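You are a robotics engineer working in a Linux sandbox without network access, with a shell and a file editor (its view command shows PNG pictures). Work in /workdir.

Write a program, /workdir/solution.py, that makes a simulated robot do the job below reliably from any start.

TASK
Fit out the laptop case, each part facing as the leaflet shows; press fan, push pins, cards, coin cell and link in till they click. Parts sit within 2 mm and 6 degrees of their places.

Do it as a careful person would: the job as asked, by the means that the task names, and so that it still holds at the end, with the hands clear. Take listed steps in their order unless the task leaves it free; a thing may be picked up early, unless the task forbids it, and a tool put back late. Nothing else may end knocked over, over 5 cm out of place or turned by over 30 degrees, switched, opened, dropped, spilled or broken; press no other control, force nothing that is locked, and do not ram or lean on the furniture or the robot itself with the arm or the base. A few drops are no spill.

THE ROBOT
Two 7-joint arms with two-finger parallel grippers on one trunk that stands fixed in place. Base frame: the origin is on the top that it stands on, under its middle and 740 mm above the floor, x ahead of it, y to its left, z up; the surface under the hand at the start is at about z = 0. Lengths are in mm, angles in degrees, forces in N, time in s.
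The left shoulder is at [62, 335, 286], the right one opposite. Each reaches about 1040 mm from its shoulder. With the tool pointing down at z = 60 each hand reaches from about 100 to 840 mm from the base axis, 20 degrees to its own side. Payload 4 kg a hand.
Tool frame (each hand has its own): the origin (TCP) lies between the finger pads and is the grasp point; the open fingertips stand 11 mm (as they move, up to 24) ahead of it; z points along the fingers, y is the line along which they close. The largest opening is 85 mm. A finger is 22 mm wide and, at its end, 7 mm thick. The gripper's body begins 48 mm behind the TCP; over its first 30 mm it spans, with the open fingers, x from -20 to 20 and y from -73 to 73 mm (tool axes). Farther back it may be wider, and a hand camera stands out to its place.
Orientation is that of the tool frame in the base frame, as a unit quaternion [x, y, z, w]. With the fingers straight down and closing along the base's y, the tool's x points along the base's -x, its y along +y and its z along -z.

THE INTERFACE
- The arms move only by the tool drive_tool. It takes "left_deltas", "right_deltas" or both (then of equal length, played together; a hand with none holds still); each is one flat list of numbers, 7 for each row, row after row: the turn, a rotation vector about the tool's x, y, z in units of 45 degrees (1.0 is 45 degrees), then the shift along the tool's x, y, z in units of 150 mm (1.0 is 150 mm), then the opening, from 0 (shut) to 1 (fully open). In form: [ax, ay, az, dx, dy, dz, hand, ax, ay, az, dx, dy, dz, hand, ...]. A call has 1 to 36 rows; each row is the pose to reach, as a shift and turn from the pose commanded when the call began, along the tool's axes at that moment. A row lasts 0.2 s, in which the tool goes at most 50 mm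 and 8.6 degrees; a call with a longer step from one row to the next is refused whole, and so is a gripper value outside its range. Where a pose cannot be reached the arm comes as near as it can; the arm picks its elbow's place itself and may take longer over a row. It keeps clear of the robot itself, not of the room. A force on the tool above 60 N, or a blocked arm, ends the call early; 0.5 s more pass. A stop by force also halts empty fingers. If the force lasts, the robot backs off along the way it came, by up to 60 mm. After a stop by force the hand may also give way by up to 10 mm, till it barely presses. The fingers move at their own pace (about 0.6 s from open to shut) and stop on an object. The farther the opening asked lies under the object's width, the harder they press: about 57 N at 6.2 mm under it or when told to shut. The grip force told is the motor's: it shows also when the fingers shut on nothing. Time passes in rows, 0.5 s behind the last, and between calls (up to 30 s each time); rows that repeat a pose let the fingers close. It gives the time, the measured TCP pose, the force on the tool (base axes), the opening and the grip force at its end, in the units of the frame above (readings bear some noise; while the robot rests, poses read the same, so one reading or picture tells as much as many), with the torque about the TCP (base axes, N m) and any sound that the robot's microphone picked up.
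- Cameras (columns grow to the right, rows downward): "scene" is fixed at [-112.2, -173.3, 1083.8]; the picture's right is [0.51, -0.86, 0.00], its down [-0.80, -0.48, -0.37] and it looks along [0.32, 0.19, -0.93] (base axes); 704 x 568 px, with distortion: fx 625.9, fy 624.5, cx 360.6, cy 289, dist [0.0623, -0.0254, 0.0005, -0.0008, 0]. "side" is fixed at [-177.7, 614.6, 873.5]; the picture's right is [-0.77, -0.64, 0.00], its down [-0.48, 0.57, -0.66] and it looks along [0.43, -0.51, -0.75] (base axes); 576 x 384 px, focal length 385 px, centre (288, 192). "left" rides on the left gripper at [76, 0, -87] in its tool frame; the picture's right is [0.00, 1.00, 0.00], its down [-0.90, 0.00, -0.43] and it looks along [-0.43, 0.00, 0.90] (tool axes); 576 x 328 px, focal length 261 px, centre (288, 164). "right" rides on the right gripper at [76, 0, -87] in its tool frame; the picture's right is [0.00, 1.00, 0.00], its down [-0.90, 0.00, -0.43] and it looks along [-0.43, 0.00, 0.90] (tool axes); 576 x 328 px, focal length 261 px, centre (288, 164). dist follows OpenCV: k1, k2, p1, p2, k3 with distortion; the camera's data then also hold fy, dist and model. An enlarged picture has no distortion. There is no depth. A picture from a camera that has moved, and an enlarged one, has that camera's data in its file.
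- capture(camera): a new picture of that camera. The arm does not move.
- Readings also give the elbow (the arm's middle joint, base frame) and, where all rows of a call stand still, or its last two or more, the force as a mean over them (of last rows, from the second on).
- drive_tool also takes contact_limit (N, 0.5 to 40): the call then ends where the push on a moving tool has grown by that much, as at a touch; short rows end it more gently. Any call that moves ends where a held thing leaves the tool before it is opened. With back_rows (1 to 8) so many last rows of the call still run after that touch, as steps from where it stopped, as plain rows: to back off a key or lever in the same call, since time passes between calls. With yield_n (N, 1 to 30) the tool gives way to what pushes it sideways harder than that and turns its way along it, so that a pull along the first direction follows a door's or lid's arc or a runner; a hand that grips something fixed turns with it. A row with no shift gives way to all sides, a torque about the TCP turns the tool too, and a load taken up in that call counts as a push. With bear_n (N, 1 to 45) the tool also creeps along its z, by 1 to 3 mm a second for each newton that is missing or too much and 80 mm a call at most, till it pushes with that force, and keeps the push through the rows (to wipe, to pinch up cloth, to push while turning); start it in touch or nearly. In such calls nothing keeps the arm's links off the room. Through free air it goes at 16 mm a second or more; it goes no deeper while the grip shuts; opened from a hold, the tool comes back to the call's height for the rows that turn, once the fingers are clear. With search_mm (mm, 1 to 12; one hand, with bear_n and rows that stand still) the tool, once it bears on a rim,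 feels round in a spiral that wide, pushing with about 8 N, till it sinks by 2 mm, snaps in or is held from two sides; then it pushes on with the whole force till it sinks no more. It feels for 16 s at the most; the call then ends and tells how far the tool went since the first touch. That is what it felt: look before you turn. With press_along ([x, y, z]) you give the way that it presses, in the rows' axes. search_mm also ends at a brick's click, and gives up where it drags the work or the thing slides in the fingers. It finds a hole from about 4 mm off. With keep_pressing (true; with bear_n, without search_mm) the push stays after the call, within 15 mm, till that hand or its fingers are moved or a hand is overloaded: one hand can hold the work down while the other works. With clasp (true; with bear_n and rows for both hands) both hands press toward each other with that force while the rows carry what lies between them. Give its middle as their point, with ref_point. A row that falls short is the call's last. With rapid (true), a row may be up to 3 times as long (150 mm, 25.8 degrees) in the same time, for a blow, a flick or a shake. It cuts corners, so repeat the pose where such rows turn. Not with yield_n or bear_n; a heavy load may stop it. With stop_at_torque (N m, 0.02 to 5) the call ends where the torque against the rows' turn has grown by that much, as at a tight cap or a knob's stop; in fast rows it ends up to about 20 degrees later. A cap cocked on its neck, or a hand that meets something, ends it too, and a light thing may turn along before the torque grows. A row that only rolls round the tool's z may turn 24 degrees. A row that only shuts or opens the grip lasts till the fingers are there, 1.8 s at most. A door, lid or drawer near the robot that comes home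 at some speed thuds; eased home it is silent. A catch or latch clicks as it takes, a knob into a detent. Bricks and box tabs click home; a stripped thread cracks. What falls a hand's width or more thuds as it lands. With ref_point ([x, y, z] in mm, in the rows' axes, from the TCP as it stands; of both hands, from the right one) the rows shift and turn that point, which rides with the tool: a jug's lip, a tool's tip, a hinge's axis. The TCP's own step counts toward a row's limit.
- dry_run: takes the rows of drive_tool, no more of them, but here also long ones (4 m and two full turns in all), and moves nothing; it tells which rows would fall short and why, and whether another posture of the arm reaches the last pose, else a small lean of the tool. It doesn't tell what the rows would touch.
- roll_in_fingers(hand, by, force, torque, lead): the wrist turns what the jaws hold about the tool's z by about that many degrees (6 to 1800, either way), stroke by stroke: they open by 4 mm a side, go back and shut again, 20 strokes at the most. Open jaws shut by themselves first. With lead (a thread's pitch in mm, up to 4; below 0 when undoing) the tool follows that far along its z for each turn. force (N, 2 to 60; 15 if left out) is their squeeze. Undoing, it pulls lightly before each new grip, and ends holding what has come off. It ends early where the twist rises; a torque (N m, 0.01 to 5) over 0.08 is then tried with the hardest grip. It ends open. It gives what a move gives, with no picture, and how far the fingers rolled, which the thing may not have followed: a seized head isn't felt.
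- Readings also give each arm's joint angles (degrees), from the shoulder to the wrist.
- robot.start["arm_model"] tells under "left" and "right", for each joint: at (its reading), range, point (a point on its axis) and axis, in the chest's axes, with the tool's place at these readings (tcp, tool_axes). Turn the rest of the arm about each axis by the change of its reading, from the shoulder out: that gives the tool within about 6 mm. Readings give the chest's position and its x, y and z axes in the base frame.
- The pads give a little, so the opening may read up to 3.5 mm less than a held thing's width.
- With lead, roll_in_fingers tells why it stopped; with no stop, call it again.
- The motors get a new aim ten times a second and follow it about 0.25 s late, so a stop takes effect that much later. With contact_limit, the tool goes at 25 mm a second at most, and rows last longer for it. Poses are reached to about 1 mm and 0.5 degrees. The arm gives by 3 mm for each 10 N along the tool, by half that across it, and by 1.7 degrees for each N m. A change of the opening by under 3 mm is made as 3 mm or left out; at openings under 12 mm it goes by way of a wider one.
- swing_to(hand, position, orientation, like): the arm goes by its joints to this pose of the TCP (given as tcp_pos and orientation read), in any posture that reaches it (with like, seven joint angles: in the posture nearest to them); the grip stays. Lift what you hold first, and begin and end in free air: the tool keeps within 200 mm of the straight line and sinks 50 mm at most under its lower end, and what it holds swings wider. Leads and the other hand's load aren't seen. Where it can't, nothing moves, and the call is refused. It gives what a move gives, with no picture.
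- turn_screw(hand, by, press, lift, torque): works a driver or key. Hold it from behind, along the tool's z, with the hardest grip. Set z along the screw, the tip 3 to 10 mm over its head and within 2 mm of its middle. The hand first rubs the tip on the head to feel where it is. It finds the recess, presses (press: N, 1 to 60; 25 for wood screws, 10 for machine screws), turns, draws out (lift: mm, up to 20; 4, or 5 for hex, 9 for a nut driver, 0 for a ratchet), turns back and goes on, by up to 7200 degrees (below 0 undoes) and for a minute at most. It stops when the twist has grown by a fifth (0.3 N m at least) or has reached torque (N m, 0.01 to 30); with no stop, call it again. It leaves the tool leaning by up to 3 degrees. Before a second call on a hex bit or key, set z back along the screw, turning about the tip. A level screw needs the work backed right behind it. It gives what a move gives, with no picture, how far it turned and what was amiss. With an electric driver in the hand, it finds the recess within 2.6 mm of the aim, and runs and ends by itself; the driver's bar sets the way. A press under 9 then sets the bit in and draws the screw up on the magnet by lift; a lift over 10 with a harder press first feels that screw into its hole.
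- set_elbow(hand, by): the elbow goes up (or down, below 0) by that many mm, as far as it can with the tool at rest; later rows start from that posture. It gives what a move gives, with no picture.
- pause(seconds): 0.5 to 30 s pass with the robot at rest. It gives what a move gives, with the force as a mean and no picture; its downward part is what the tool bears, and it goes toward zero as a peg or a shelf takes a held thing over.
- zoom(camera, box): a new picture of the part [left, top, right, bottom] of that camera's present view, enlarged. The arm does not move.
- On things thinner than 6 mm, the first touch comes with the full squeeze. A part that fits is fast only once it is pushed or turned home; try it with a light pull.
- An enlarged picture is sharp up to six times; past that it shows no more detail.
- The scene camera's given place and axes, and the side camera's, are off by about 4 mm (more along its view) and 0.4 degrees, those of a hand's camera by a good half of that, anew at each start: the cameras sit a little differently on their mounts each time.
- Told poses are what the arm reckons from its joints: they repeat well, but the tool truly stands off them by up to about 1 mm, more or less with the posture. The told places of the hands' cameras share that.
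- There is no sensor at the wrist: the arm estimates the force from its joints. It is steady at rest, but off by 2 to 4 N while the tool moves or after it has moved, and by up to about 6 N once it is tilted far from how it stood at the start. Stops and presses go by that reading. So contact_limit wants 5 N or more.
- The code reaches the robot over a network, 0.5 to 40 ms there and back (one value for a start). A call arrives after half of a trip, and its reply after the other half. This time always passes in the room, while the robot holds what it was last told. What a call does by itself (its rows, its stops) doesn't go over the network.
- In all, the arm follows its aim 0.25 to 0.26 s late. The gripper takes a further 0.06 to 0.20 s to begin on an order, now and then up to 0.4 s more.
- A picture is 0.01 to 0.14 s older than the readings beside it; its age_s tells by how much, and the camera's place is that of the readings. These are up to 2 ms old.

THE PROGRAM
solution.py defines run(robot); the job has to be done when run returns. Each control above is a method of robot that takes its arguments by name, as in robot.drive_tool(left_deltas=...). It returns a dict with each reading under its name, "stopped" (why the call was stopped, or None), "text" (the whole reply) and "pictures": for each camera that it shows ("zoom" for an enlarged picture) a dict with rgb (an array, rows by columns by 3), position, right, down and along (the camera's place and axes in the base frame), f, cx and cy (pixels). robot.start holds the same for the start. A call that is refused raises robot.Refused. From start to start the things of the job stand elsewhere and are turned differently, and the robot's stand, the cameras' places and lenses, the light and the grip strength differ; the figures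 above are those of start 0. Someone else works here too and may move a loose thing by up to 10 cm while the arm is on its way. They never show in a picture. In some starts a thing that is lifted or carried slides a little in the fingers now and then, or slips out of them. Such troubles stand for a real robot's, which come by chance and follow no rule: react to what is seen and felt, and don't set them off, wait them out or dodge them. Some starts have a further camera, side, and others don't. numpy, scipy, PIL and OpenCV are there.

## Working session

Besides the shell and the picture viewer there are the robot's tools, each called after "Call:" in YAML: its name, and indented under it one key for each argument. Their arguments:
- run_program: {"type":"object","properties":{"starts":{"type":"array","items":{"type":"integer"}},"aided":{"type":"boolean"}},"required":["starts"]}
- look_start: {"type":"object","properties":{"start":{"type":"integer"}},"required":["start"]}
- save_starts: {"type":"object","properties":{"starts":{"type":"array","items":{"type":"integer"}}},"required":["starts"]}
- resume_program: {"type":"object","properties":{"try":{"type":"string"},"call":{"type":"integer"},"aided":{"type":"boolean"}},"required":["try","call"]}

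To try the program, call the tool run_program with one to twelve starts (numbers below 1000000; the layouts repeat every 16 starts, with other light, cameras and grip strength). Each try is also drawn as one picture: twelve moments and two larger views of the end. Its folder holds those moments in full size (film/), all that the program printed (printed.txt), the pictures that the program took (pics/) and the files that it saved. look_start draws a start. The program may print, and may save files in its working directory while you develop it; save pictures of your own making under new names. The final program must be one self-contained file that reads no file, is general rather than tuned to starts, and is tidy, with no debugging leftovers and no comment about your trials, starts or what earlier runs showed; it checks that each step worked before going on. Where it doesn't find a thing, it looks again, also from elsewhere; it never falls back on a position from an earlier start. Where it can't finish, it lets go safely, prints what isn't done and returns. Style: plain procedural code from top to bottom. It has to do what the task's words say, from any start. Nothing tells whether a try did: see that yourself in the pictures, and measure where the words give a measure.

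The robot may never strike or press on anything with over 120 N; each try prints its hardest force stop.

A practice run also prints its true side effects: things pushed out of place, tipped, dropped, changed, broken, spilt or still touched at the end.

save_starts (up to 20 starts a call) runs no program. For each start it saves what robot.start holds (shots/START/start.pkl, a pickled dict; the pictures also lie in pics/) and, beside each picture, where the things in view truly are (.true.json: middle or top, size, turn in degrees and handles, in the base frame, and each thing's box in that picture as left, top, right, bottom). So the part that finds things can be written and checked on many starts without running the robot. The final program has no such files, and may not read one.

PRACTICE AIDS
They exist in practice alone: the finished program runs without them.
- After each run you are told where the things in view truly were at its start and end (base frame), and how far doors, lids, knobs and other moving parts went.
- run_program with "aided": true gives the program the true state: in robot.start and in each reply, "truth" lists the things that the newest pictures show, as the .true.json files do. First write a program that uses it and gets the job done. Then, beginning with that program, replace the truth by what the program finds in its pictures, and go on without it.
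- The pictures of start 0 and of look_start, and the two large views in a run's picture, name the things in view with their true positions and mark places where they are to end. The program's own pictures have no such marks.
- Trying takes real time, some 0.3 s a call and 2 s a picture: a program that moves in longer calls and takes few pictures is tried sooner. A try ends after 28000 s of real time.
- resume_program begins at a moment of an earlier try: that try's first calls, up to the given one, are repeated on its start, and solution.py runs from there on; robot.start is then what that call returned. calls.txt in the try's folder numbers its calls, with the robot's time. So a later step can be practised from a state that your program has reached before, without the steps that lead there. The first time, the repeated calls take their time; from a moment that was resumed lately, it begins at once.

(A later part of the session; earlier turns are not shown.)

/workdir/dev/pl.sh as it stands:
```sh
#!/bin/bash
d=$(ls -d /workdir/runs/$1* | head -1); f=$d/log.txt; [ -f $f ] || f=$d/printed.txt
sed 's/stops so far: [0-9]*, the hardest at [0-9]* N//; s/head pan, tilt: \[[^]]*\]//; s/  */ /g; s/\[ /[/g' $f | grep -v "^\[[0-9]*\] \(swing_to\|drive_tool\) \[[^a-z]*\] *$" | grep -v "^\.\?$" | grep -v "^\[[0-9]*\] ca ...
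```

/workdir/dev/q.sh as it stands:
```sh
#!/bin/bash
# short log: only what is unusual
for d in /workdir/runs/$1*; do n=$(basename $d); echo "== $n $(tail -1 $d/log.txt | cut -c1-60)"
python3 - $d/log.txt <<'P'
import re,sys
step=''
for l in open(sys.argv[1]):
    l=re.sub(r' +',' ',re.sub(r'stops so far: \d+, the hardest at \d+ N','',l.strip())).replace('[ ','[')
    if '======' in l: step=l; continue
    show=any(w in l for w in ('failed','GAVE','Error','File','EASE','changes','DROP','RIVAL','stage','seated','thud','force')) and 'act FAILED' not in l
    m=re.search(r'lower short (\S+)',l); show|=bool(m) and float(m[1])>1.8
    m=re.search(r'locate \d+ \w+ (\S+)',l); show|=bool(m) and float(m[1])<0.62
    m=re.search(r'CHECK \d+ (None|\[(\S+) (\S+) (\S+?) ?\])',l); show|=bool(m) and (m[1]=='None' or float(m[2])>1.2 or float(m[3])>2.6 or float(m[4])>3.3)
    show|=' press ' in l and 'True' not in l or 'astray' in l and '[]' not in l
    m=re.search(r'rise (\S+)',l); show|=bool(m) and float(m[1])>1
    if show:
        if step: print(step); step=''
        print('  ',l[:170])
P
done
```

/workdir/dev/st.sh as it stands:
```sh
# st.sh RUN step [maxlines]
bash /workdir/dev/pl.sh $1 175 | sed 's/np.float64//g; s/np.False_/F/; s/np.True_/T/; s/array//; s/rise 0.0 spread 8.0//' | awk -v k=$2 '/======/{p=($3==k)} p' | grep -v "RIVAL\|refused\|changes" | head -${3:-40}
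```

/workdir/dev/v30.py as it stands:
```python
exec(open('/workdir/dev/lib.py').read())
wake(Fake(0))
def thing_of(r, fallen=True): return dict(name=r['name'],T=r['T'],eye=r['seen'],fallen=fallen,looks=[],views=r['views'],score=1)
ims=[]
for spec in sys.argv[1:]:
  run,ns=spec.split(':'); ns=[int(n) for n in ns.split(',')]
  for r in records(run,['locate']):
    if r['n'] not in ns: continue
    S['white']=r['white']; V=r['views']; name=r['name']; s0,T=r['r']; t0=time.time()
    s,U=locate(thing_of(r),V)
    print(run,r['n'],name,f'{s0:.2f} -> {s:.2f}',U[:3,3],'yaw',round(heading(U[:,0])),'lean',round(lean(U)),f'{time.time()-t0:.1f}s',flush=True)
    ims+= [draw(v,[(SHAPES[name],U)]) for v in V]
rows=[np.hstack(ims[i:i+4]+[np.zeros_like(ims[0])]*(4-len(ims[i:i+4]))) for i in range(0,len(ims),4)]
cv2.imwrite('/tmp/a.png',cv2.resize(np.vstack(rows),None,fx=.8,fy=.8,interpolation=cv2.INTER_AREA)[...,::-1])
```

```bash
cd /workdir; cat dev/v39.py; echo ----; cat dev/sh.py; echo ----; cat /tmp/t.py; echo; bash dev/q.sh 043
```

```text
exec(open('/workdir/dev/lib.py').read())
import re,subprocess
from multiprocessing import Pool
cv2.setNumThreads(1)
wake(Fake(0)); jobs=[]
if os.environ.get('PATCH'): exec(open(os.environ['PATCH']).read())
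which=sys.argv[1]
for run in sys.argv[2:]:
  txt=subprocess.run(['bash','dev/pl.sh',run,'175'],capture_output=True,text=True).stdout
  for r in records(run,['locate']):
    m=re.search(rf'locate {r["n"]} .*TRUE\((-?\d+),(-?\d+),(-?\d+) yaw (-?\d+) tilt (\d+)',txt)
    if not m or r['name']=='pin' or (which!='all' and r['name']!=which): continue
    tr=np.array([float(x) for x in m.groups()]); near=min(norm(apply(T,middle_of(r['name']))[:2]-tr[:2]) for T in (r['T'],r['r'][1]))<15
    if (near and tr[4]>25) or (not near and r['r'][0]>0.5 and r['name'] not in('coin','storage')): jobs.append((run,r,tr,near))
def one(i):
    run,r,tr,near=jobs[i]; S['white']=r['white']; name=r['name']; s0,T=r['r']
    s,U=locate(dict(name=name,T=r['T'],eye=r['seen'],fallen=True),r['views']); S['case']=shift(9000,0,0); U=snapped(name,U)
    e=norm(apply(U,middle_of(name))-tr[:3]); ok=(e<4 and abs(lean(U)-tr[4])<10 and s>0.5) if near else s<0.5
    return ok,near,f"{run[2:].replace('_start','_')} {r['n']} {name} {s0:.2f}/{lean(T):.0f} -> {s:.2f}/{lean(U):.0f} low {lowest(name,U):.1f} "+(f"true {tr[4]:.0f} err {e:.1f}" if near else 'FALSE')
with Pool(int(os.environ.get('J',4))) as p: R=p.map(one,range(len(jobs)),1)
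for ok,near,t in R:
    if not ok or os.environ.get('V'): print('ok ' if ok else 'BAD',t)
print('true',sum(ok for ok,near,_ in R if near),'of',sum(near for _,near,_ in R),'false rejected',sum(ok for ok,near,_ in R if not near),'of',sum(not near for _,near,_ in R))
----
import sys,glob,cv2; sys.path.insert(0,'/workdir/dev')
from util import sheet
ims=[cv2.imread(glob.glob(f'/workdir/runs/{sys.argv[1]}*/o{int(n):03d}_*.png')[0]) for n in sys.argv[2].split(',')]
cv2.imwrite('/tmp/a.png',sheet(ims,int(sys.argv[3]) if len(sys.argv)>3 else 2))
----
exec(open('/workdir/dev/lib.py').read())
run='042_start202'; k=13
r=[r for r in records(run,['locate']) if r['n']==205][0]
load_state(f'{run}/state_{k}'); S['things']=[dict(t,case=S['case']) for t in r['things'] if t['name']!='storage']; S['missed']=[]; S['barred']=[]
T=r['r'][1]; T=shift(*T[:3,3])@rz(heading(T[:,0]))
th=dict(name='storage',T=T,eye=r['seen'],fallen=True,looks=[],views=r['views'],score=1,case=S['case'])
print(S['case'][:3,3],[(t['name'],t['T'][:3,3].round(),round(t['score'],2)) for t in S['things']])
for way in ranked(grips('storage',T))[:12]:
    pose=T@way['grip']; pts=apply(pose,finger_points(way['width'],8))
    print(round(way['cost'],1),way['kind'],[workable(h,pose,30) for h in SIDE],pick_rise(th,way,8),pick_rise(th,way,3.5),np.unique(ground_under(th,pts)))
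print(plan_for(k,th))

== 043_start211 [4235] refused right [-35.5  -2.9  11.1 103.2   0.   79.3 -1
[147] ====== 0 speaker
   [209] pick failed grip 21.9 (19.4, 22.1, 16.6, [0.5, 0.6, 0.7])
   [209] failed: the part was not lifted
   [222] failed: there is no clear way
   [234] lower short 2.1 lat [-0.13 -0.5 ] F [-0.1, 0.6, 5.4] False
[265] ====== 1 speaker
   [295] DROP at [-54. -51. 45.]
   [295] failed: practice drop
   [299] changes 14 0.030
[329] ====== 2 hinge
   [373] DROP at [-188. 38. 39.]
   [373] failed: practice drop
   [393] changes 25 0.023
   [404] locate 27 hinge 0.32 [310.6 155.1 15.7] yaw 1 lean 61.2 moved 13 TRUE(333,189,9 yaw -133 tilt 14 z[0, 18])
[458] ====== 3 hinge
   [496] PLAN left tilt 0 cost 19.56 (6, 0, np.False_) rise 2.44 spread 8.0 ('stage', array([110., -76.]), 0)
   [534] pick failed grip 18.6 (14.1, 15.1, 0.1, [-0.1, -0.1, -0.2])
   [534] failed: the grip did not take
   [644] DROP at [-125. 58. 45.]
   [644] failed: practice drop
   [659] changes 48 0.048
   [668] PLAN left tilt 0 cost 13.15 (13, 0, np.False_) rise 0.0 spread 8.0 ('stage', array([110., -100.]), 0)
   [681] failed: stopped on the way
   [685] changes 52 0.044
[738] ====== 4 port
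   [786] DROP at [297. 115. 42.]
   [786] failed: practice drop
   [792] changes 66 0.079
[831] ====== 5 touchpad
   [865] DROP at [137. 58. 43.]
   [865] failed: practice drop
   [875] changes 76 0.062
   [927] PLAN left tilt 0 cost 1.71 (0, 0) rise 1.5 spread 8.0
   [938] failed: stopped on the way
   [958] changes 83 0.046
[1004] ====== 6 fan
   [1037] DROP at [-191. 44. 38.]
   [1037] failed: practice drop
   [1048] changes 94 0.075
   [1063] RIVAL fan 0.43 -> 0.45 [-0.3 0.4 -1.8 -1.4 -3.2 -179. ]
   [1063] RIVAL fan 0.41 -> 0.45 [2.6 -0.9 -2.3 2.6 2.1 -1.8]
   [1063] RIVAL fan 0.37 -> 0.4 [-0.1 -0.2 -0.1 -0. -2.3 178.2]
   [1063] RIVAL fan 0.36 -> 0.42 [1.9 0.6 -2.3 -1.4 -3.4 88.9]
   [1063] locate 96 fan 0.48 [343. -27.7 14.7] yaw 92 lean 8.3 moved 8 TRUE(330,190,10 yaw -92 tilt 11 z[0, 19])
   [1103] RIVAL fan 0.29 -> 0.33 [4.2 -0.1 0.1 -1.2 9.3 -88. ]
   [1103] RIVAL fan 0.21 -> 0.24 [-0.4 -3.8 -0.3 -2.7 2.5 -90.4]
   [1103] locate 99 fan 0.46 [211. -149.6 4.6] yaw 0 lean 87.7 moved 17 TRUE(330,190,10 yaw -92 tilt 11 z[0, 19])
   [1158] RIVAL fan 0.52 -> 0.57 [-0. 0. -0. -0. -0. -90.]
   [1158] RIVAL fan 0.52 -> 0.57 [-0. 0. -0. -0. -0. -90.]
   [1158] RIVAL fan 0.37 -> 0.79 [-0.3 -0.8 -0.3 -1.2 -0.8 90.4]
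[1230] ====== 7 sink
   [1267] DROP at [-144. -51. 48.]
   [1267] failed: practice drop
   [1280] changes 112 0.058
   [1298] RIVAL sink 0.32 -> 0.46 [-0.2 0.1 -0.5 -3.7 -4.3 0.6]
   [1298] RIVAL sink 0.35 -> 0.61 [-0.7 -0.6 -2.6 -7.5 0.3 0.4]
   [1298] RIVAL sink 0.25 -> 0.61 [4. -4.3 -7.3 -19.5 4.3 -0.7]
[1358] ====== 8 pin
   [1388] DROP at [-30. 79. 48.]
   [1388] failed: practice drop
   [1392] changes 123 0.017
   [1409] PLAN right tilt 45 cost 10.11 (11, 2) rise 0.0 spread 8.0 ('stage', array([304., 210.]), 0)
   [1462] locate 128 pin 0.46 [351. 23.6 16.3] yaw -100 lean 21.1 moved 10 TRUE(305,210,6 yaw 45 tilt 90 z[-1, 12])
   [1518] EASE short 1.33 [-0.91 0.42] [-2.6 3.4 5.3]
[1551] ====== 9 pin
   [1622] PLAN right tilt 1 cost 10.54 ('head', 0) rise 0.0 spread 8.0 ('stage', array([325., -531.]), 0)
   [1667] DROP at [292. 36. 48.]
   [1667] failed: practice drop
   [1674] changes 143 0.073
   [1695] PLAN left tilt 45 cost 10.7 (11, 0) rise 0.0 spread 8.0 ('stage', array([205., -219.]), 0)
   [1706] lower short 4.93 lat [-0.59 -1.73] F [-5.1, 0.2, 7.4] False
   [1706] pick failed grip 11 (40.1, 40.0, 0.0, [-1.2, -1.3, -0.2])
   [1706] failed: the fingers met something
   [1720] PLAN left tilt 45 cost 13.03 (4.1, 1) rise 0.9 spread 8.0 ('stage', array([205., -219.]), 0)
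   [1733] pick failed grip 4.1 (-1.9, 0.0, 43.6, [-2.4, 0.8, 1.7])
   [1733] failed: the grip did not take
   [1746] PLAN left tilt 45 cost 13.03 (4.1, 2) rise 0.9 spread 8.0 ('stage', array([205., -219.]), 0)
   [1759] pick failed grip 4.1 (-1.9, 0.0, 46.6, [-0.8, 1.3, 1.2])
   [1759] failed: the grip did not take
   [1775] PLAN left tilt 45 cost 12.85 (4.1, 0) rise 0.0 spread 8.0 ('stage', array([205., -219.]), 0)
   [1787] pick failed grip 4.1 (-1.9, 0.0, 47.8, [-2.3, -0.6, 2.0])
   [1787] failed: the grip did not take
   [1820] PLAN left tilt 45 cost 14.14 (11, 1) rise 1.72 spread 3.5 ('stage', array([205., -219.]), 0)
   [1829] lower short 4.42 lat [-1.15 -2.36] F [-3.7, -3.0, 5.7] False
   [1829] pick failed grip 11 (-1.9, 0.0, 47.8, [-2.3, -0.6, 2.0])
   [1829] failed: the fingers met something
   [1874] PLAN left tilt 45 cost 16.73 (4.1, 1) rise 0.6 spread 8.0 ('stage', array([205., -219.]), 0)
   [1886] pick failed grip 4.1 (-1.9, 0.0, 46.6, [-2.5, 0.0, 0.5])
   [1886] failed: the grip did not take
   [1900] locate 161 pin 0.3 [338.8 -315.7 1.6] yaw 2 lean 33.4 moved 9 TRUE(325,-417,12 yaw -88 tilt 90 z[4, 19])
   [1918] changes 162 0.098
   [1946] locate 166 pin 0.57 [325.6 -418. 13.2] yaw -179 lean 0.1 moved 1 TRUE(325,-417,12 yaw -88 tilt 90 z[4, 19])
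   [1946] PLAN right tilt 8 cost 14.15 shaft rise 0.0 spread 8.0 ('stage', array([109., 90.]), 0)
   [1959] pick failed grip 4.1 (-1.9, 0.0, 47.7, [1.7, 2.2, 2.4])
   [1959] failed: the grip did not take
   [1983] locate 168 pin 0.51 [459.1 281.3 12.6] yaw -83 lean 5.8 moved 21 TRUE(368,57,21 yaw -119 tilt 0 z[14, 28])
   [1983] failed impossible
   [2087] failed impossible
   [2130] PLAN right tilt 10 cost 14.08 ('head', 0) rise 0.9 spread 8.0 ('stage', array([205., -222.]), 0)
   [2141] pick failed grip 11 (5.0, 4.0, 0.0, [1.3, -0.3, -1.5])
   [2141] failed: the grip did not take
   [2174] PLAN right tilt 5 cost 18.02 shaft rise 0.0 spread 8.0 ('stage', array([109., 90.]), 0)
   [2195] failed: stopped on the way
   [2195] GAVE UP 9
[2195] ====== 10 memory
   [2201] changes 180 0.000
   [2203] changes 181 0.198
   [2227] failed: stopped on the way
   [2237] changes 184 0.043
   [2241] changes 185 0.212
   [2250] changes 186 0.114
   [2258] changes 187 0.097
   [2284] RIVAL memory 0.73 -> 0.88 [16. 0. -0.4 -0.4 1.1 0.1]
   [2284] RIVAL memory 0.58 -> 0.88 [-0.2 -0.1 1.5 -2.9 6.7 0.6]
[2339] ====== 11 memory
   [2381] DROP at [123. 68. 46.]
   [2381] failed: practice drop
   [2398] changes 198 0.051
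   [2420] PLAN right tilt 45 cost 31.6 (10, -2, np.False_) rise 0.6 spread 8.0 ('stage', array([86., -100.]), 57)
   [2439] failed: stopped on the way
   [2456] changes 202 0.081
   [2494] RIVAL memory 0.52 -> 0.64 [-16. -0.1 -0.2 -0.1 -0.6 0.2]
   [2494] RIVAL memory 0.44 -> 0.64 [-0.1 -0.2 -0.8 -7.2 -0.3 0.8]
[2567] ====== 12 coin
   [2612] DROP at [31. 12. 47.]
   [2612] failed: practice drop
   [2632] changes 212 0.018
   [2667] PLAN right tilt 0 cost 2.24 (0, 0) rise 2.1 spread 8.0
   [2676] pick failed grip 19.8 (17.3, 18.0, 0.6, [0.5, -0.8, 0.7])
   [2676] failed: the grip did not take
   [2686] PLAN right tilt 17 cost 4.56 (1, 0) rise 1.8 spread 8.0
   [2698] pick failed grip 19.8 (17.3, 18.0, 0.7, [0.9, 1.5, 0.5])
   [2698] failed: the grip did not take
   [2730] PLAN right tilt 2 cost 15.79 (7, 0, np.False_) rise 2.7 spread 8.0 ('stage', array([110., 116.]), 0)
   [2745] pick failed grip 19.74 (15.2, 14.8, 0.6, [1.7, 2.2, 1.3])
   [2745] failed: the grip did not take
   [2790] PLAN right tilt 9 cost 12.51 (2, 0) rise 0.9 spread 8.0 ('stage', array([110., 140.]), 0)
   [2802] pick failed grip 19.8 (17.3, 17.6, 2.8, [2.5, 0.1, 3.7])
   [2802] failed: the grip did not take
   [2856] PLAN right tilt 7 cost 15.93 (7, 0, np.True_) rise 1.8 spread 8.0 ('stage', array([110., 92.]), 0)
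   [2891] PLAN right tilt 0 cost 1.71 (0, 0) rise 1.6 spread 8.0
[2924] ====== 13 storage
   [2971] DROP at [186. -1. 41.]
   [2971] failed: practice drop
   [2993] changes 252 0.033
   [2997] changes 253 0.277
   [3006] changes 254 0.165
   [3015] changes 255 0.064
   [3024] changes 256 0.085
   [3039] changes 257 0.059
   [3050] changes 258 0.102
   [3063] changes 259 0.142
   [3073] changes 260 0.033
   [3085] changes 261 0.135
   [3104] RIVAL storage 0.13 -> 0.2 [-1.2 2.8 0.3 -3.9 -1. 178.6]
   [3104] RIVAL storage 0.12 -> 0.17 [-0.9 3. -0.2 -3.8 -3.2 178.5]
   [3104] RIVAL storage 0.14 -> 0.16 [-0.1 0.3 -0.4 -1.9 1.3 179.3]
   [3104] RIVAL storage 0.13 -> 0.16 [-2.7 -0.1 -0.2 -0.4 -2.3 -180. ]
   [3104] RIVAL storage 0.14 -> 0.17 [-3.5 0.1 -0.3 -0.3 -2. -179.9]
   [3104] locate 263 storage 0.24 [371.9 127.9 13.9] yaw 90 lean 8.5 moved 23 TRUE(282,-183,14 yaw -90 tilt 18 z[0, 29])
[3177] ====== 14 link
   [3221] DROP at [250. 16. 39.]
   [3221] failed: practice drop
   [3227] changes 274 0.162
   [3269] CHECK 283 [0.28 2.65 0.44] [0.88 0.97]
[3282] ====== 15 radio
   [3314] DROP at [265. 64. 40.]
   [3314] failed: practice drop
   [3320] changes 286 0.171
   [3368] RIVAL radio 0.66 -> 0.7 [0.2 0.1 -0.3 -0.6 1.7 -179. ]
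   [3380] PLAN right tilt 36 cost 60.45 (10, 0, np.False_) rise 2.74 spread 8.0 ('stage', array([110., 92.]), 84)
   [3425] locate 294 radio 0.35 [98.6 92.3 11.9] yaw -24 lean 86.7 moved 12 TRUE(97,93,11 yaw 0 tilt 90 z[0, 22])
   [3453] changes 295 0.067
   [3466] changes 296 0.021
   [3481] RIVAL radio 0.28 -> 0.31 [0.6 -0.1 -0.7 3. -2.1 179.9]
   [3481] RIVAL radio 0.29 -> 0.31 [-4. 0.1 0.5 1.2 -1.2 -178.2]
   [3481] RIVAL radio 0.3 -> 0.36 [-2.9 3.7 -0.1 -3.1 -3.3 -171.3]
   [3481] locate 298 radio 0.47 [382.2 112. 16.8] yaw 88 lean 45.5 moved 7 TRUE(97,93,11 yaw 0 tilt 90 z[0, 22])
   [3520] RIVAL radio 0.25 -> 0.3 [3.9 0. 0.7 -1.6 -2.6 -179.8]
   [3520] RIVAL radio 0.29 -> 0.31 [0. -0.4 0.1 -0.2 -4.4 -178. ]
   [3520] RIVAL radio 0.3 -> 0.42 [-0.5 7.6 -0.7 -11.5 -0.8 7.4]
   [3520] failed impossible
   [3567] RIVAL radio 0.32 -> 0.37 [-0.1 1.4 -0.3 1.6 9.5 178.1]
   [3567] RIVAL radio 0.28 -> 0.37 [-3.5 -0.1 -1.7 7.1 -2.1 -5.5]
   [3567] RIVAL radio 0.18 -> 0.37 [-12. -1.1 -1.9 8.5 -2.7 -2.3]
   [3567] RIVAL radio 0.19 -> 0.27 [-8.7 0.9 -0.4 -1.3 -0. 2.9]
   [3567] RIVAL radio 0.2 -> 0.31 [-8.2 0. 0.3 2.9 -4. -0.7]
   [3567] RIVAL radio 0.3 -> 0.31 [0.1 -0.2 0.2 -0.8 -0.2 -178.8]
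   [3567] RIVAL radio 0.28 -> 0.31 [-0.4 -0.4 0.4 -0.1 0.8 2.8]
   [3567] RIVAL radio 0.18 -> 0.31 [-8.5 -1.3 2.1 -1.8 0.1 3.5]
   [3567] locate 304 radio 0.4 [368.7 121.3 28.8] yaw 89 lean 124.2 moved 21 TRUE(97,93,11 yaw 0 tilt 90 z[0, 22])
   [3606] RIVAL radio 0.29 -> 0.34 [-0.2 -0.2 0.9 -3.2 2.6 179.9]
   [3606] RIVAL radio 0.29 -> 0.31 [-0.5 -0.1 -0.7 10.3 -1.8 179.2]
   [3606] RIVAL radio 0.26 -> 0.31 [6.3 -0.6 -3.9 -13.2 -14.3 -0.6]
   [3606] locate 307 radio 0.57 [313.5 112.8 22.1] yaw -179 lean 174.7 moved 19 TRUE(97,93,11 yaw 0 tilt 90 z[0, 22])
   [3606] failed impossible
   [3753] locate 310 radio 0.49 [224.9 -134.2 21. ] yaw 91 lean 166.0 moved 8 TRUE(97,93,11 yaw 0 tilt 90 z[0, 22])
   [3788] RIVAL radio 0.37 -> 0.39 [-0.2 0.1 2.9 20.5 16.1 175.9]
   [3788] locate 313 radio 0.42 [219.2 133.7 8. ] yaw 90 lean 171.1 moved 5 TRUE(97,93,11 yaw 0 tilt 90 z[0, 22])
   [3836] changes 315 0.012
   [3840] changes 316 0.282
   [3853] changes 317 0.069
   [3874] changes 318 0.140
   [3885] changes 319 0.048
   [3905] changes 320 0.084
   [3921] changes 321 0.087
   [3934] changes 322 0.166
   [3944] changes 323 0.028
   [3956] changes 324 0.111
   [3987] RIVAL radio 0.59 -> 0.82 [-0.2 0.1 1.9 -0.5 15.3 179.1]
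   [4000] failed: stopped on the way down
   [4021] changes 328 0.076
   [4021] failed: step time is up
   [4021] failed: step time is up
   [4021] failed: step time is up
   [4021] failed: step time is up
   [4021] failed: step time is up
   [4021] failed: step time is up
   [4021] failed: step time is up
   [4021] failed: step time is up
   [4021] GAVE UP 15
[4021] ====== 16 battery
   [4061] DROP at [-52. -32. 41.]
   [4061] failed: practice drop
   [4081] changes 331 0.134
   [4142] RIVAL hinge 0.79 -> 0.87 [-0.2 8.2 0.4 -1.9 -0.3 -179.6]
   [4142] RIVAL link 0.47 -> 0.6 [3.7 -1.3 0.1 0.9 -2.2 -0.2]
   [4169] RIVAL speaker 0.05 -> 0.21 [8.3 -0.1 1. -1. 6.5 -0.4]
   [4169] RIVAL hinge 0.84 -> 0.92 [-1.8 -0. -0.1 -0. 1. -0.5]
   [4169] RIVAL hinge 0.75 -> 0.92 [0.3 8.2 0. -3.5 0.1 178.7]
   [4169] RIVAL radio 0.5 -> 0.6 [0.4 -2. -0.1 -1.7 -4.6 0.5]
   [4169] RIVAL radio 0.41 -> 0.6 [3.1 1.9 0.3 18. -3.6 179. ]
   [4169] astray [1, 2, 3, 9, 15]
[4169] ====== 1 speaker
   [4178] CHECK 344 None [0.06 0.06] TRUE(331,-118,25 yaw -90 tilt 5 z[17, 32])
< truncated lines 278-1032 >
...8] TRUE(58,144,5 yaw 90 tilt 0 z[0, 9])
   [4450] failed: the part is not home
   [4450] failed: step time is up
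   [4450] failed: step time is up
   [4450] failed: step time is up
   [4450] failed: step time is up
   [4450] failed: step time is up
   [4450] failed: step time is up
   [4450] failed: step time is up
   [4450] failed: step time is up
   [4450] failed: step time is up
   [4450] GAVE UP 3
== 043_start222 [4666] GAVE UP 9
[137] ====== 0 speaker
   [201] DROP at [-382. -100. 47.]
   [201] failed: practice drop
   [206] changes 3 0.029
   [221] lower short 4.85 lat [-0.05 0.16] F [-1.5, 1.0, 2.3] True
   [221] pick failed grip 21.9 (57.9, 58.5, 0.1, [0.3, -0.6, 3.6])
   [221] failed: the fingers met something
   [234] lower short 4.81 lat [0.19 0.54] F [-1.9, -0.2, 3.7] True
   [234] pick failed grip 21.9 (57.9, 58.5, 0.1, [0.3, -0.6, 3.6])
   [234] failed: the fingers met something
   [246] PLAN left tilt 0 cost 14.97 (23, 0, np.False_) rise 0.0 spread 8.0 ('stage', array([112., 703.]), 0)
   [290] PLAN left tilt 8 cost 14.54 (0, 0) rise 0.0 spread 8.0 ('stage', array([64., 535.]), 0)
   [324] PLAN left tilt 30 cost 14.39 (0, 0) rise 0.0 spread 8.0 ('stage', array([88., 151.]), 0)
[398] ====== 1 speaker
   [430] PLAN left tilt 0 cost 16.95 (15, 0, np.False_) rise 0.0 spread 8.0 ('stage', array([88., 127.]), 24)
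   [461] lower short 7.54 lat [0.59 0.1 ] F [-1.5, -2.1, 2.8] True
   [499] DROP at [108. -116. 41.]
   [499] failed: practice drop
   [514] changes 27 0.007
   [532] changes 28 0.029
   [566] PLAN right tilt 0 cost 13.19 (15, 0, np.False_) rise 0.0 spread 8.0 ('stage', array([88., 151.]), 0)
[642] ====== 2 hinge
   [683] DROP at [-207. 14. 42.]
   [683] failed: practice drop
   [689] changes 42 0.055
[726] ====== 3 hinge
   [754] RIVAL hinge 0.29 -> 0.37 [2.7 0. 0.1 -3. -2.1 0.7]
   [754] locate 53 hinge 0.48 [337. 412.7 10.9] yaw -69 lean 176.0 moved 3 TRUE(332,413,5 yaw -69 tilt 179 z[0, 9])
   [794] changes 54 0.089
   [815] locate 56 hinge 0.47 [336.8 413.7 11.4] yaw -69 lean 177.5 moved 3 TRUE(332,413,5 yaw -69 tilt 179 z[0, 9])
   [851] RIVAL hinge 0.29 -> 0.3 [0.5 6.4 0.7 1.1 3.7 179.1]
   [851] RIVAL hinge 0.2 -> 0.3 [-1.5 3.4 1.8 15.8 -1.9 -1.9]
   [851] RIVAL hinge 0.19 -> 0.31 [-5.2 2.2 5.5 -9.8 5.9 -179. ]
   [851] RIVAL hinge 0.28 -> 0.34 [-0.1 5.5 -0.8 -7. 3.9 177.6]
   [851] RIVAL hinge 0.26 -> 0.34 [3.6 0.8 -1. 0.3 9.9 -8.3]
   [851] RIVAL hinge 0.23 -> 0.34 [2.6 3.9 -1.3 -18.7 12.9 170.7]
   [851] locate 58 hinge 0.39 [316.1 459. 41.4] yaw 66 lean 134.7 moved 11 TRUE(332,413,5 yaw -69 tilt 179 z[0, 9])
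   [897] locate 60 hinge 0.33 [177.3 644.6 6.1] yaw -168 lean 3.3 moved 5 TRUE(332,413,5 yaw -69 tilt 179 z[0, 9])
   [940] locate 62 hinge 0.24 [185.7 608.4 2.7] yaw -169 lean 88.3 moved 3 TRUE(332,413,5 yaw -69 tilt 179 z[0, 9])
   [1076] failed impossible
   [1085] locate 67 hinge 0.56 [400.3 528.8 25.4] yaw 102 lean 119.2 moved 23 TRUE(332,413,5 yaw -69 tilt 179 z[0, 9])
   [1085] failed impossible
   [1119] changes 68 0.008
   [1124] changes 69 0.091
   [1140] RIVAL hinge 0.3 -> 0.34 [-0. 11.3 -0.1 -0.7 2.9 -179.8]
   [1140] RIVAL hinge 0.31 -> 0.39 [-1.5 8. -1.4 -0.1 -1.3 179.9]
   [1140] RIVAL hinge 0.32 -> 0.35 [-2.5 9.5 1.2 -2.4 -16.5 -178.5]
   [1140] locate 71 hinge 0.45 [240.4 -21.2 20. ] yaw -91 lean 177.6 moved 1 TRUE(376,322,16 yaw -90 tilt 0 z[11, 20])
   [1191] RIVAL hinge 0.5 -> 0.54 [-0.1 5.1 0.3 2.4 -2.8 -178.2]
   [1191] RIVAL hinge 0.43 -> 0.54 [0.5 -0.3 1.1 10.3 4.5 4.1]
   [1191] RIVAL hinge 0.53 -> 0.55 [-0.1 4.4 -0. 1.9 -9.6 -178.7]
   [1191] RIVAL hinge 0.52 -> 0.55 [0.1 -0.1 1.2 12.8 2.5 2.5]
   [1191] RIVAL hinge 0.5 -> 0.54 [-0.1 5.1 0.2 1.8 -1.4 -178.6]
   [1191] RIVAL hinge 0.41 -> 0.54 [1.1 0.3 0.6 8.3 4.7 5.8]
   [1237] locate 75 hinge 0.49 [336.7 414.3 11.1] yaw -69 lean 177.9 moved 1 TRUE(332,413,5 yaw -69 tilt 179 z[0, 9])
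   [1279] changes 76 0.091
   [1291] changes 77 0.073
   [1296] changes 78 0.003
   [1316] failed impossible
   [1316] failed: no hinge was found within reach
   [1335] RIVAL hinge 0.26 -> 0.48 [-2.7 4.2 -2.4 5.9 -26.6 -177.8]
   [1335] RIVAL hinge 0.21 -> 0.48 [-3.2 -0.6 3.1 29.8 5.8 0.1]
   [1335] locate 83 hinge 0.5 [336.3 414. 11.3] yaw -69 lean 176.5 moved 6 TRUE(332,413,5 yaw -69 tilt 179 z[0, 9])
   [1383] RIVAL hinge 0.18 -> 0.21 [-0.2 8.4 1.2 0.5 10. -179.1]
   [1383] RIVAL hinge 0.17 -> 0.21 [-0.3 8.1 1.1 0.6 9.2 -178.9]
   [1383] locate 85 hinge 0.27 [191.6 578.9 4. ] yaw -168 lean 67.6 moved 4 TRUE(332,413,5 yaw -69 tilt 179 z[0, 9])
   [1422] locate 87 hinge 0.22 [196.7 468.3 -6.5] yaw -78 lean 68.6 moved 9 TRUE(332,413,5 yaw -69 tilt 179 z[0, 9])
   [1465] locate 89 hinge 0.24 [249. 480.4 5.1] yaw 102 lean 71.6 moved 6 TRUE(332,413,5 yaw -69 tilt 179 z[0, 9])
   [1515] RIVAL hinge 0.33 -> 0.35 [3.1 5.9 -0.7 -0.2 -3.9 -179.7]
   [1515] RIVAL hinge 0.29 -> 0.35 [-2.4 1. 1.3 2.2 0.3 -0.2]
   [1515] RIVAL hinge 0.23 -> 0.35 [-0.6 -0. 10.2 -2.4 -12.3 178.6]
   [1515] RIVAL hinge 0.25 -> 0.31 [-0.9 3.1 2.8 -0.9 1. -178.5]
   [1515] RIVAL hinge 0.32 -> 0.34 [3.5 5.2 -0.1 -0.2 -1.5 -171.9]
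   [1515] RIVAL hinge 0.22 -> 0.24 [0.1 2.7 0.3 -0.4 2.3 179.5]
   [1515] RIVAL hinge 0.28 -> 0.39 [15.3 0.1 -0.4 -0.2 0.9 0.2]
   [1515] locate 91 hinge 0.56 [304.2 447.9 48.2] yaw -2 lean 61.1 moved 20 TRUE(332,413,5 yaw -69 tilt 179 z[0, 9])
   [1563] locate 93 hinge 0.42 [325.9 469.3 18.7] yaw 12 lean 177.0 moved 31 TRUE(332,413,5 yaw -69 tilt 179 z[0, 9])
   [1598] changes 94 0.090
   [1610] changes 95 0.075
   [1615] changes 96 0.004
   [1622] changes 97 0.010
   [1631] changes 98 0.058
   [1643] changes 99 0.015
   [1659] RIVAL hinge 0.35 -> 0.37 [0.1 6. 2.1 5.4 19.2 -177.8]
   [1659] RIVAL hinge 0.34 -> 0.37 [0.2 6. 2.1 5. 19.3 -178. ]
   [1659] RIVAL hinge 0.33 -> 0.36 [-0.5 4.9 1.7 1.3 -10.1 -179.1]
   [1659] RIVAL hinge 0.25 -> 0.34 [-0.4 -1.6 -0.9 -21. -0.2 -0.1]
   [1659] locate 101 hinge 0.58 [378. 340. 8.2] yaw 90 lean 101.5 moved 21 TRUE(376,322,16 yaw -90 tilt 0 z[11, 20])
   [1659] failed impossible
   [1706] RIVAL hinge 0.19 -> 0.27 [-0.7 12.5 2.2 1.3 16.3 -176.8]
   [1706] RIVAL hinge 0.25 -> 0.36 [-0.3 5. -1.1 0.1 20.2 -178.7]
   [1706] RIVAL hinge 0.26 -> 0.34 [-0.4 8.5 0.2 0.7 38.2 -174.9]
   [1706] RIVAL hinge 0.25 -> 0.34 [-0.4 9.9 0.9 2.4 40. -174.1]
   [1706] RIVAL hinge 0.27 -> 0.35 [-0.1 10.2 1.6 -0. -43.9 174.4]
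   [1706] locate 104 hinge 0.59 [453.4 10.9 -11.2] yaw 178 lean 87.4 moved 15 TRUE(376,322,16 yaw -90 tilt 0 z[11, 20])
   [1744] RIVAL hinge 0.12 -> 0.15 [-0.1 15.9 4.4 12.9 4.5 171.1]
   [1744] RIVAL hinge 0.2 -> 0.31 [-0.2 0.4 5.3 -8.4 -2.4 2.4]
   [1744] locate 106 hinge 0.37 [434.6 7.7 4.6] yaw -1 lean 3.5 moved 19 TRUE(376,322,16 yaw -90 tilt 0 z[11, 20])
   [1790] changes 107 0.010
   [1804] changes 108 0.002
   [1817] changes 109 0.073
   [1822] changes 110 0.003
   [1841] changes 111 0.018
   [1866] changes 112 0.016
   [1884] changes 113 0.009
   [1894] changes 114 0.008
   [1899] changes 115 0.093
   [1906] changes 116 0.058
   [1926] failed impossible
   [1942] RIVAL hinge 0.47 -> 0.57 [-0.7 -4. 0.8 45.5 3.9 -3.3]
   [1942] RIVAL hinge 0.39 -> 0.57 [-0.6 4.5 0.7 45.3 4.9 -2.4]
   [1942] locate 121 hinge 0.57 [185.1 40.5 13.7] yaw 0 lean 46.1 moved 34 TRUE(376,322,16 yaw -90 tilt 0 z[11, 20])
   [1995] RIVAL hinge 0.25 -> 0.34 [4.2 -0. 0.1 -0.8 0.6 -0.3]
   [1995] RIVAL hinge 0.3 -> 0.39 [9.7 0.9 -0.1 2. -2.9 13.4]
   [1995] locate 124 hinge 0.53 [201.8 43.5 21.4] yaw -180 lean 94.4 moved 17 TRUE(376,322,16 yaw -90 tilt 0 z[11, 20])
   [1995] failed impossible
   [2044] changes 126 0.002
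   [2048] changes 127 0.076
   [2056] changes 128 0.016
   [2083] changes 129 0.018
   [2106] changes 130 0.010
   [2116] changes 131 0.015
   [2128] changes 132 0.002
   [2138] changes 133 0.089
   [2144] changes 134 0.059
   [2153] changes 135 0.008
   [2153] failed: no hinge was found within reach
   [2153] failed: step time is up
   [2153] failed: step time is up
   [2153] failed: step time is up
   [2153] failed: step time is up
   [2153] failed: step time is up
   [2153] failed: step time is up
   [2153] failed: step time is up
   [2153] failed: step time is up
   [2153] GAVE UP 3
[2153] ====== 4 port
   [2192] DROP at [192. 55. 45.]
   [2192] failed: practice drop
   [2205] changes 138 0.059
   [2228] PLAN right tilt 0 cost 12.88 (22, 0, np.False_) rise 0.0 spread 8.0 ('stage', array([88., 151.]), 0)
[2298] ====== 5 touchpad
   [2341] failed: stopped on the way
   [2359] changes 150 0.045
   [2379] PLAN right tilt 0 cost 1.28 (0, 0) rise 1.2 spread 8.0
[2401] ====== 6 fan
   [2451] DROP at [-223. 30. 42.]
   [2451] failed: practice drop
   [2458] changes 161 0.134
[2509] ====== 7 sink
   [2548] DROP at [-108. 59. 46.]
   [2548] failed: practice drop
   [2557] changes 173 0.073
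   [2580] pick failed grip 10 (7.5, 8.1, 0.2, [-0.9, 0.4, 0.6])
   [2580] failed: the grip did not take
[2612] ====== 8 pin
   [2645] PLAN right tilt 8 cost 11.24 ('head', 0) rise 0.0 spread 8.0 ('stage', array([110., 125.]), 0)
   [2690] DROP at [71. -169. 44.]
   [2690] failed: practice drop
   [2703] changes 189 0.010
   [2709] changes 190 0.030
   [2747] PLAN right tilt 45 cost 10.0 (11, 2) rise 0.0 spread 8.0 ('stage', array([90., 151.]), 0)
   [2754] pick failed grip 11 (5.0, 4.8, 0.0, [0.4, 0.7, 0.6])
   [2754] failed: the grip did not take
   [2763] locate 196 pin 0.0 [154.8 147.8 11.9] yaw 176 lean 31.6 moved 21 TRUE(61,204,7 yaw 27 tilt 180 z[0, 14])
   [2785] changes 197 0.035
   [2810] PLAN right tilt 45 cost 10.03 (11, 0) rise 0.0 spread 8.0 ('stage', array([114., 151.]), 0)
   [2882] EASE short 1.39 [-0.4 -0.01] [-1.4 -7.6 2.3]
[2916] ====== 9 pin
   [2947] DROP at [247. -35. 53.]
   [2947] failed: practice drop
   [2956] changes 209 0.015
   [2972] locate 211 pin 0.49 [353.4 230.2 7. ] yaw 125 lean 95.9 moved 14 TRUE(368,258,21 yaw -140 tilt 0 z[14, 28])
   [3037] locate 218 pin 0.47 [315.5 58.6 18.9] yaw -179 lean 3.3 moved 11 TRUE(257,4,11 yaw 167 tilt 51 z[1, 21])
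   [3130] locate 221 pin 0.47 [395.1 46. 11.5] yaw -2 lean 7.2 moved 2 TRUE(257,4,11 yaw 167 tilt 51 z[1, 21])
   [3144] changes 223 0.012
   [3160] changes 224 0.242
   [3169] locate 226 pin 0.55 [234.6 -10.2 18.3] yaw 88 lean 0.5 moved 1 TRUE(257,4,11 yaw 167 tilt 51 z[1, 21])
   [3169] failed impossible
   [3184] failed impossible
   [3199] locate 230 pin 0.44 [338.8 399.9 6.8] yaw -158 lean 19.8 moved 3 TRUE(368,258,21 yaw -140 tilt 0 z[14, 28])
   [3206] locate 232 pin 0.39 [328.9 427.1 5.6] yaw -161 lean 1.3 moved 1 TRUE(368,258,21 yaw -140 tilt 0 z[14, 28])
   [3206] failed: no pin was found within reach
   [3222] locate 234 pin 0.52 [394.2 61.9 12.2] yaw 12 lean 7.2 moved 3 TRUE(257,4,11 yaw 167 tilt 51 z[1, 21])
   [3222] failed impossible
   [3376] failed impossible
   [3401] locate 244 pin 0.57 [430.8 480.4 14.6] yaw -77 lean 1.4 moved 3 TRUE(368,258,21 yaw -140 tilt 0 z[14, 28])
   [3401] failed impossible
   [3415] changes 245 0.007
   [3418] changes 246 0.185
   [3425] changes 247 0.045
   [3428] changes 248 0.240
   [3446] changes 249 0.015
   [3465] failed impossible
   [3474] locate 254 pin 0.44 [410.8 536.3 5.6] yaw 3 lean 27.9 moved 15 TRUE(368,258,21 yaw -140 tilt 0 z[14, 28])
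   [3482] locate 256 pin 0.42 [328.4 425.9 4.6] yaw -168 lean 9.1 moved 5 TRUE(368,258,21 yaw -140 tilt 0 z[14, 28])
   [3488] locate 258 pin 0.44 [339.4 400.1 4.9] yaw -154 lean 5.6 moved 7 TRUE(368,258,21 yaw -140 tilt 0 z[14, 28])
   [3499] failed: no pin was found within reach
   [3627] locate 264 pin 0.61 [374.4 321.8 19.1] yaw 90 lean 5.1 moved 18 TRUE(368,258,21 yaw -140 tilt 0 z[14, 28])
   [3627] failed impossible
   [3656] locate 267 pin 0.2 [-107.4 -80.1 3.6] yaw 7 lean 8.2 moved 24 TRUE(257,4,11 yaw 167 tilt 51 z[1, 21])
   [3675] locate 269 pin 0.55 [236.9 -32.8 16.2] yaw -94 lean 0.6 moved 2 TRUE(257,4,11 yaw 167 tilt 51 z[1, 21])
   [3675] failed impossible
   [3690] failed impossible
   [3708] locate 273 pin 0.56 [340.8 403.5 9.9] yaw -69 lean 7.7 moved 9 TRUE(368,258,21 yaw -140 tilt 0 z[14, 28])
   [3717] locate 275 pin 0.53 [341. 404. 9.2] yaw -68 lean 22.1 moved 1 TRUE(368,258,21 yaw -140 tilt 0 z[14, 28])
   [3717] PLAN left tilt 22 cost 12.74 shaft rise 0.0 spread 8.0 ('stage', array([398., 413.]), 0)
   [3723] lower short 1.94 lat [0.62 0.01] F [-0.9, 0.0, 6.1] False
   [3723] pick failed grip 4.1 (47, 47.7, 0.0, [-1.0, -3.5, 1.6])
   [3723] failed: the fingers met something
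   [3725] failed: step time is up
   [3726] failed: step time is up
   [3726] failed: step time is up
   [3726] failed: step time is up
   [3726] failed: step time is up
   [3726] failed: step time is up
   [3726] GAVE UP 9
[3726] ====== 10 memory
   [3753] DROP at [176. 31. 46.]
   [3753] failed: practice drop
   [3761] changes 278 0.056
[3813] ====== 11 memory
   [3863] DROP at [42. 30. 41.]
   [3863] failed: practice drop
   [3876] changes 288 0.073
   [3895] PLAN right tilt 3 cost 1.74 (0, 0) rise 1.5 spread 8.0
[3945] ====== 12 coin
   [3984] DROP at [180. 13. 37.]
   [3984] failed: practice drop
   [4001] changes 299 0.018
   [4029] PLAN right tilt 8 cost 3.65 (0, 0) rise 1.66 spread 8.0
   [4049] failed: the part cannot be lined up
   [4084] PLAN right tilt 0 cost 2.74 (1, 0) rise 1.6 spread 8.0
[4128] ====== 13 storage
   [4163] DROP at [120. -28. 37.]
   [4163] failed: practice drop
   [4182] changes 323 0.055
[4242] ====== 14 link
   [4310] DROP at [325. -28. 38.]
   [4310] failed: practice drop
   [4330] changes 336 0.182
   [4356] RIVAL link 0.81 -> 0.91 [-0.3 -0. 2.1 0. 5.2 0.1]
[4393] ====== 15 radio
   [4432] DROP at [248. 32. 46.]
   [4432] failed: practice drop
   [4450] changes 346 0.183
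[4505] ====== 16 battery
   [4542] DROP at [-205. 27. 37.]
   [4542] failed: practice drop
   [4555] changes 358 0.079
   [4639] RIVAL hinge 0.16 -> 0.31 [1.5 4.4 -0.1 -2.2 -0. -179.1]
   [4639] RIVAL hinge 0.03 -> 0.31 [1.4 -4.9 -0.3 -1.4 3.4 -177.8]
   [4639] astray [3, 9]
[4639] ====== 3 hinge
   [4649] RIVAL hinge 0.27 -> 0.28 [0.5 7.1 -4. -0.2 -13.5 -179.5]
   [4649] RIVAL hinge 0.24 -> 0.28 [4. 1.5 -2.2 13.7 -0.4 0.1]
   [4649] CHECK 370 None [0.05 0.12] TRUE(377,322,16 yaw -90 tilt 0 z[11, 20])
   [4649] failed: the part is not home
   [4649] failed: step time is up
   [4649] failed: step time is up
   [4649] failed: step time is up
   [4649] failed: step time is up
   [4649] failed: step time is up
   [4649] failed: step time is up
   [4649] failed: step time is up
   [4649] failed: step time is up
   [4649] failed: step time is up
   [4649] GAVE UP 3
[4649] ====== 9 pin
   [4666] CHECK 373 None [0.05 0.26] TRUE(369,258,21 yaw -140 tilt 0 z[14, 28])
   [4666] failed: the part is not home
   [4666] failed: step time is up
   [4666] failed: step time is up
   [4666] failed: step time is up
   [4666] failed: step time is up
   [4666] failed: step time is up
   [4666] failed: step time is up
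   [4666] failed: step time is up
   [4666] failed: step time is up
   [4666] failed: step time is up
   [4666] GAVE UP 9
```

```bash
cd /workdir; cp -r src dev/src_4; export OMP_NUM_THREADS=1; bash dev/st.sh 043_start212 12 30 | cut -c1-150; python3 dev/v30.py 043_start212:188,194 043_start218:210,216
```

```text
[2252] ====== 12 coin
[2283] locate 185 coin 0.89 [280.5 -264.3 14.7] yaw -94 lean 1.5 moved 2 TRUE(281,-263,15 yaw -95 tilt 0 z[13, 16])
[2283] PLAN right tilt 8 cost 2.89 (1, 0)  
[2287] lower short -0.23 lat [-0.15 -0. ] F [-0.7, -0.5, -0.5] False
[2290] picked 20.0 16.7
[2295] DROP at [400. -2. 47.]
[2295] failed: practice drop
[2308] seek coin 0.92(279,-183,7) 0.35(283,-263,7)
[2334] locate 188 coin 0.78 [280.2 -183.5 16.2] yaw -90 lean 138.9 moved 1 TRUE(281,-184,13 yaw -91 tilt 40 z[5, 21])
[2360] locate 190 coin 0.84 [280.8 -183.6 15.5] yaw -89 lean 138.0 moved 1 TRUE(281,-184,13 yaw -91 tilt 40 z[5, 21])
[2360] PLAN left tilt 28 cost 22.26 (7, 0, F)  ('stage', ([301., -19.]), 50)
[2368] lower short 0.64 lat [-0.03 0.18] F [-0.4, 0.4, 2.3] False
[2371] picked 20.0 27.1
[2395] lower short -0.24 lat [-0.21 0.36] F [-1.7, 2.5, 1.1] False
[2427] locate 192 coin 0.68 [300.1 -15.3 2.3] yaw 35 lean 8.9 moved 4 TRUE(301,-14,2 yaw 95 tilt 180 z[0, 3])
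[2438] locate 194 coin 0.76 [300.2 -14.8 5.9] yaw -49 lean 172.3 moved 1 TRUE(301,-14,2 yaw 95 tilt 180 z[0, 3])
[2438] PLAN right tilt 0 cost 65.92 (7, 0, F) rise 0.99 spread 8.0 ('stage', ([349., -19.]), 114)
[2459] lower short -0.18 lat [0.38 0.44] F [-1.2, 1.8, 1.7] False
[2462] picked 20.0 29.6
[2474] lower short 10.17 lat [0.22 0.56] F [-0.6, 0.7, 1.6] True
[2492] locate 196 coin 0.82 [365.6 -34.2 6.2] yaw -163 lean 169.0 moved 22 TRUE(366,-33,2 yaw 96 tilt 180 z[0, 3])
[2519] locate 198 coin 0.77 [365.9 -33.9 5.4] yaw 108 lean 172.8 moved 1 TRUE(366,-33,2 yaw 96 tilt 180 z[0, 3])
[2540] locate 200 coin 0.86 [365.5 -34. 6. ] yaw -73 lean 172.0 moved 1 TRUE(366,-33,2 yaw 96 tilt 180 z[0, 3])
[2540] PLAN right tilt 0 cost 66.06 (7, 0, F) rise 0.99 spread 8.0 ('stage', ([301., -19.]), 120)
[2545] lower short -0.06 lat [0.3 0.14] F [-0.4, 0.4, 0.5] False
[2548] picked 19.6 26.4
[2569] lower short -0.26 lat [-0.11 0.2 ] F [0.2, 0.8, 0.6] False
[2588] locate 202 coin 0.66 [285.7 -5.5 3.4] yaw 28 lean 156.8 moved 21 TRUE(287,-4,2 yaw -65 tilt 180 z[0, 3])
[2615] locate 204 coin 0.62 [286.9 -4.4 5.8] yaw 119 lean 170.8 moved 2 TRUE(287,-4,2 yaw -65 tilt 180 z[0, 3])
[2634] locate 206 coin 0.75 [286.1 -5. 6.6] yaw -59 lean 171.6 moved 1 TRUE(287,-4,2 yaw -65 tilt 180 z[0, 3])
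043_start212 188 coin 0.78 -> 0.73 [ 280.23 -183.5    16.13] yaw -90 lean 139 0.5s
043_start212 194 coin 0.76 -> 0.76 [300.23 -14.83   5.96] yaw 169 lean 172 19.1s
043_start218 210 coin 0.88 -> 0.88 [ 277.93 -248.11   14.24] yaw -69 lean 137 8.6s
043_start218 216 coin 0.67 -> 0.66 [326.24 -14.31   3.76] yaw -53 lean 171 18.1s
```

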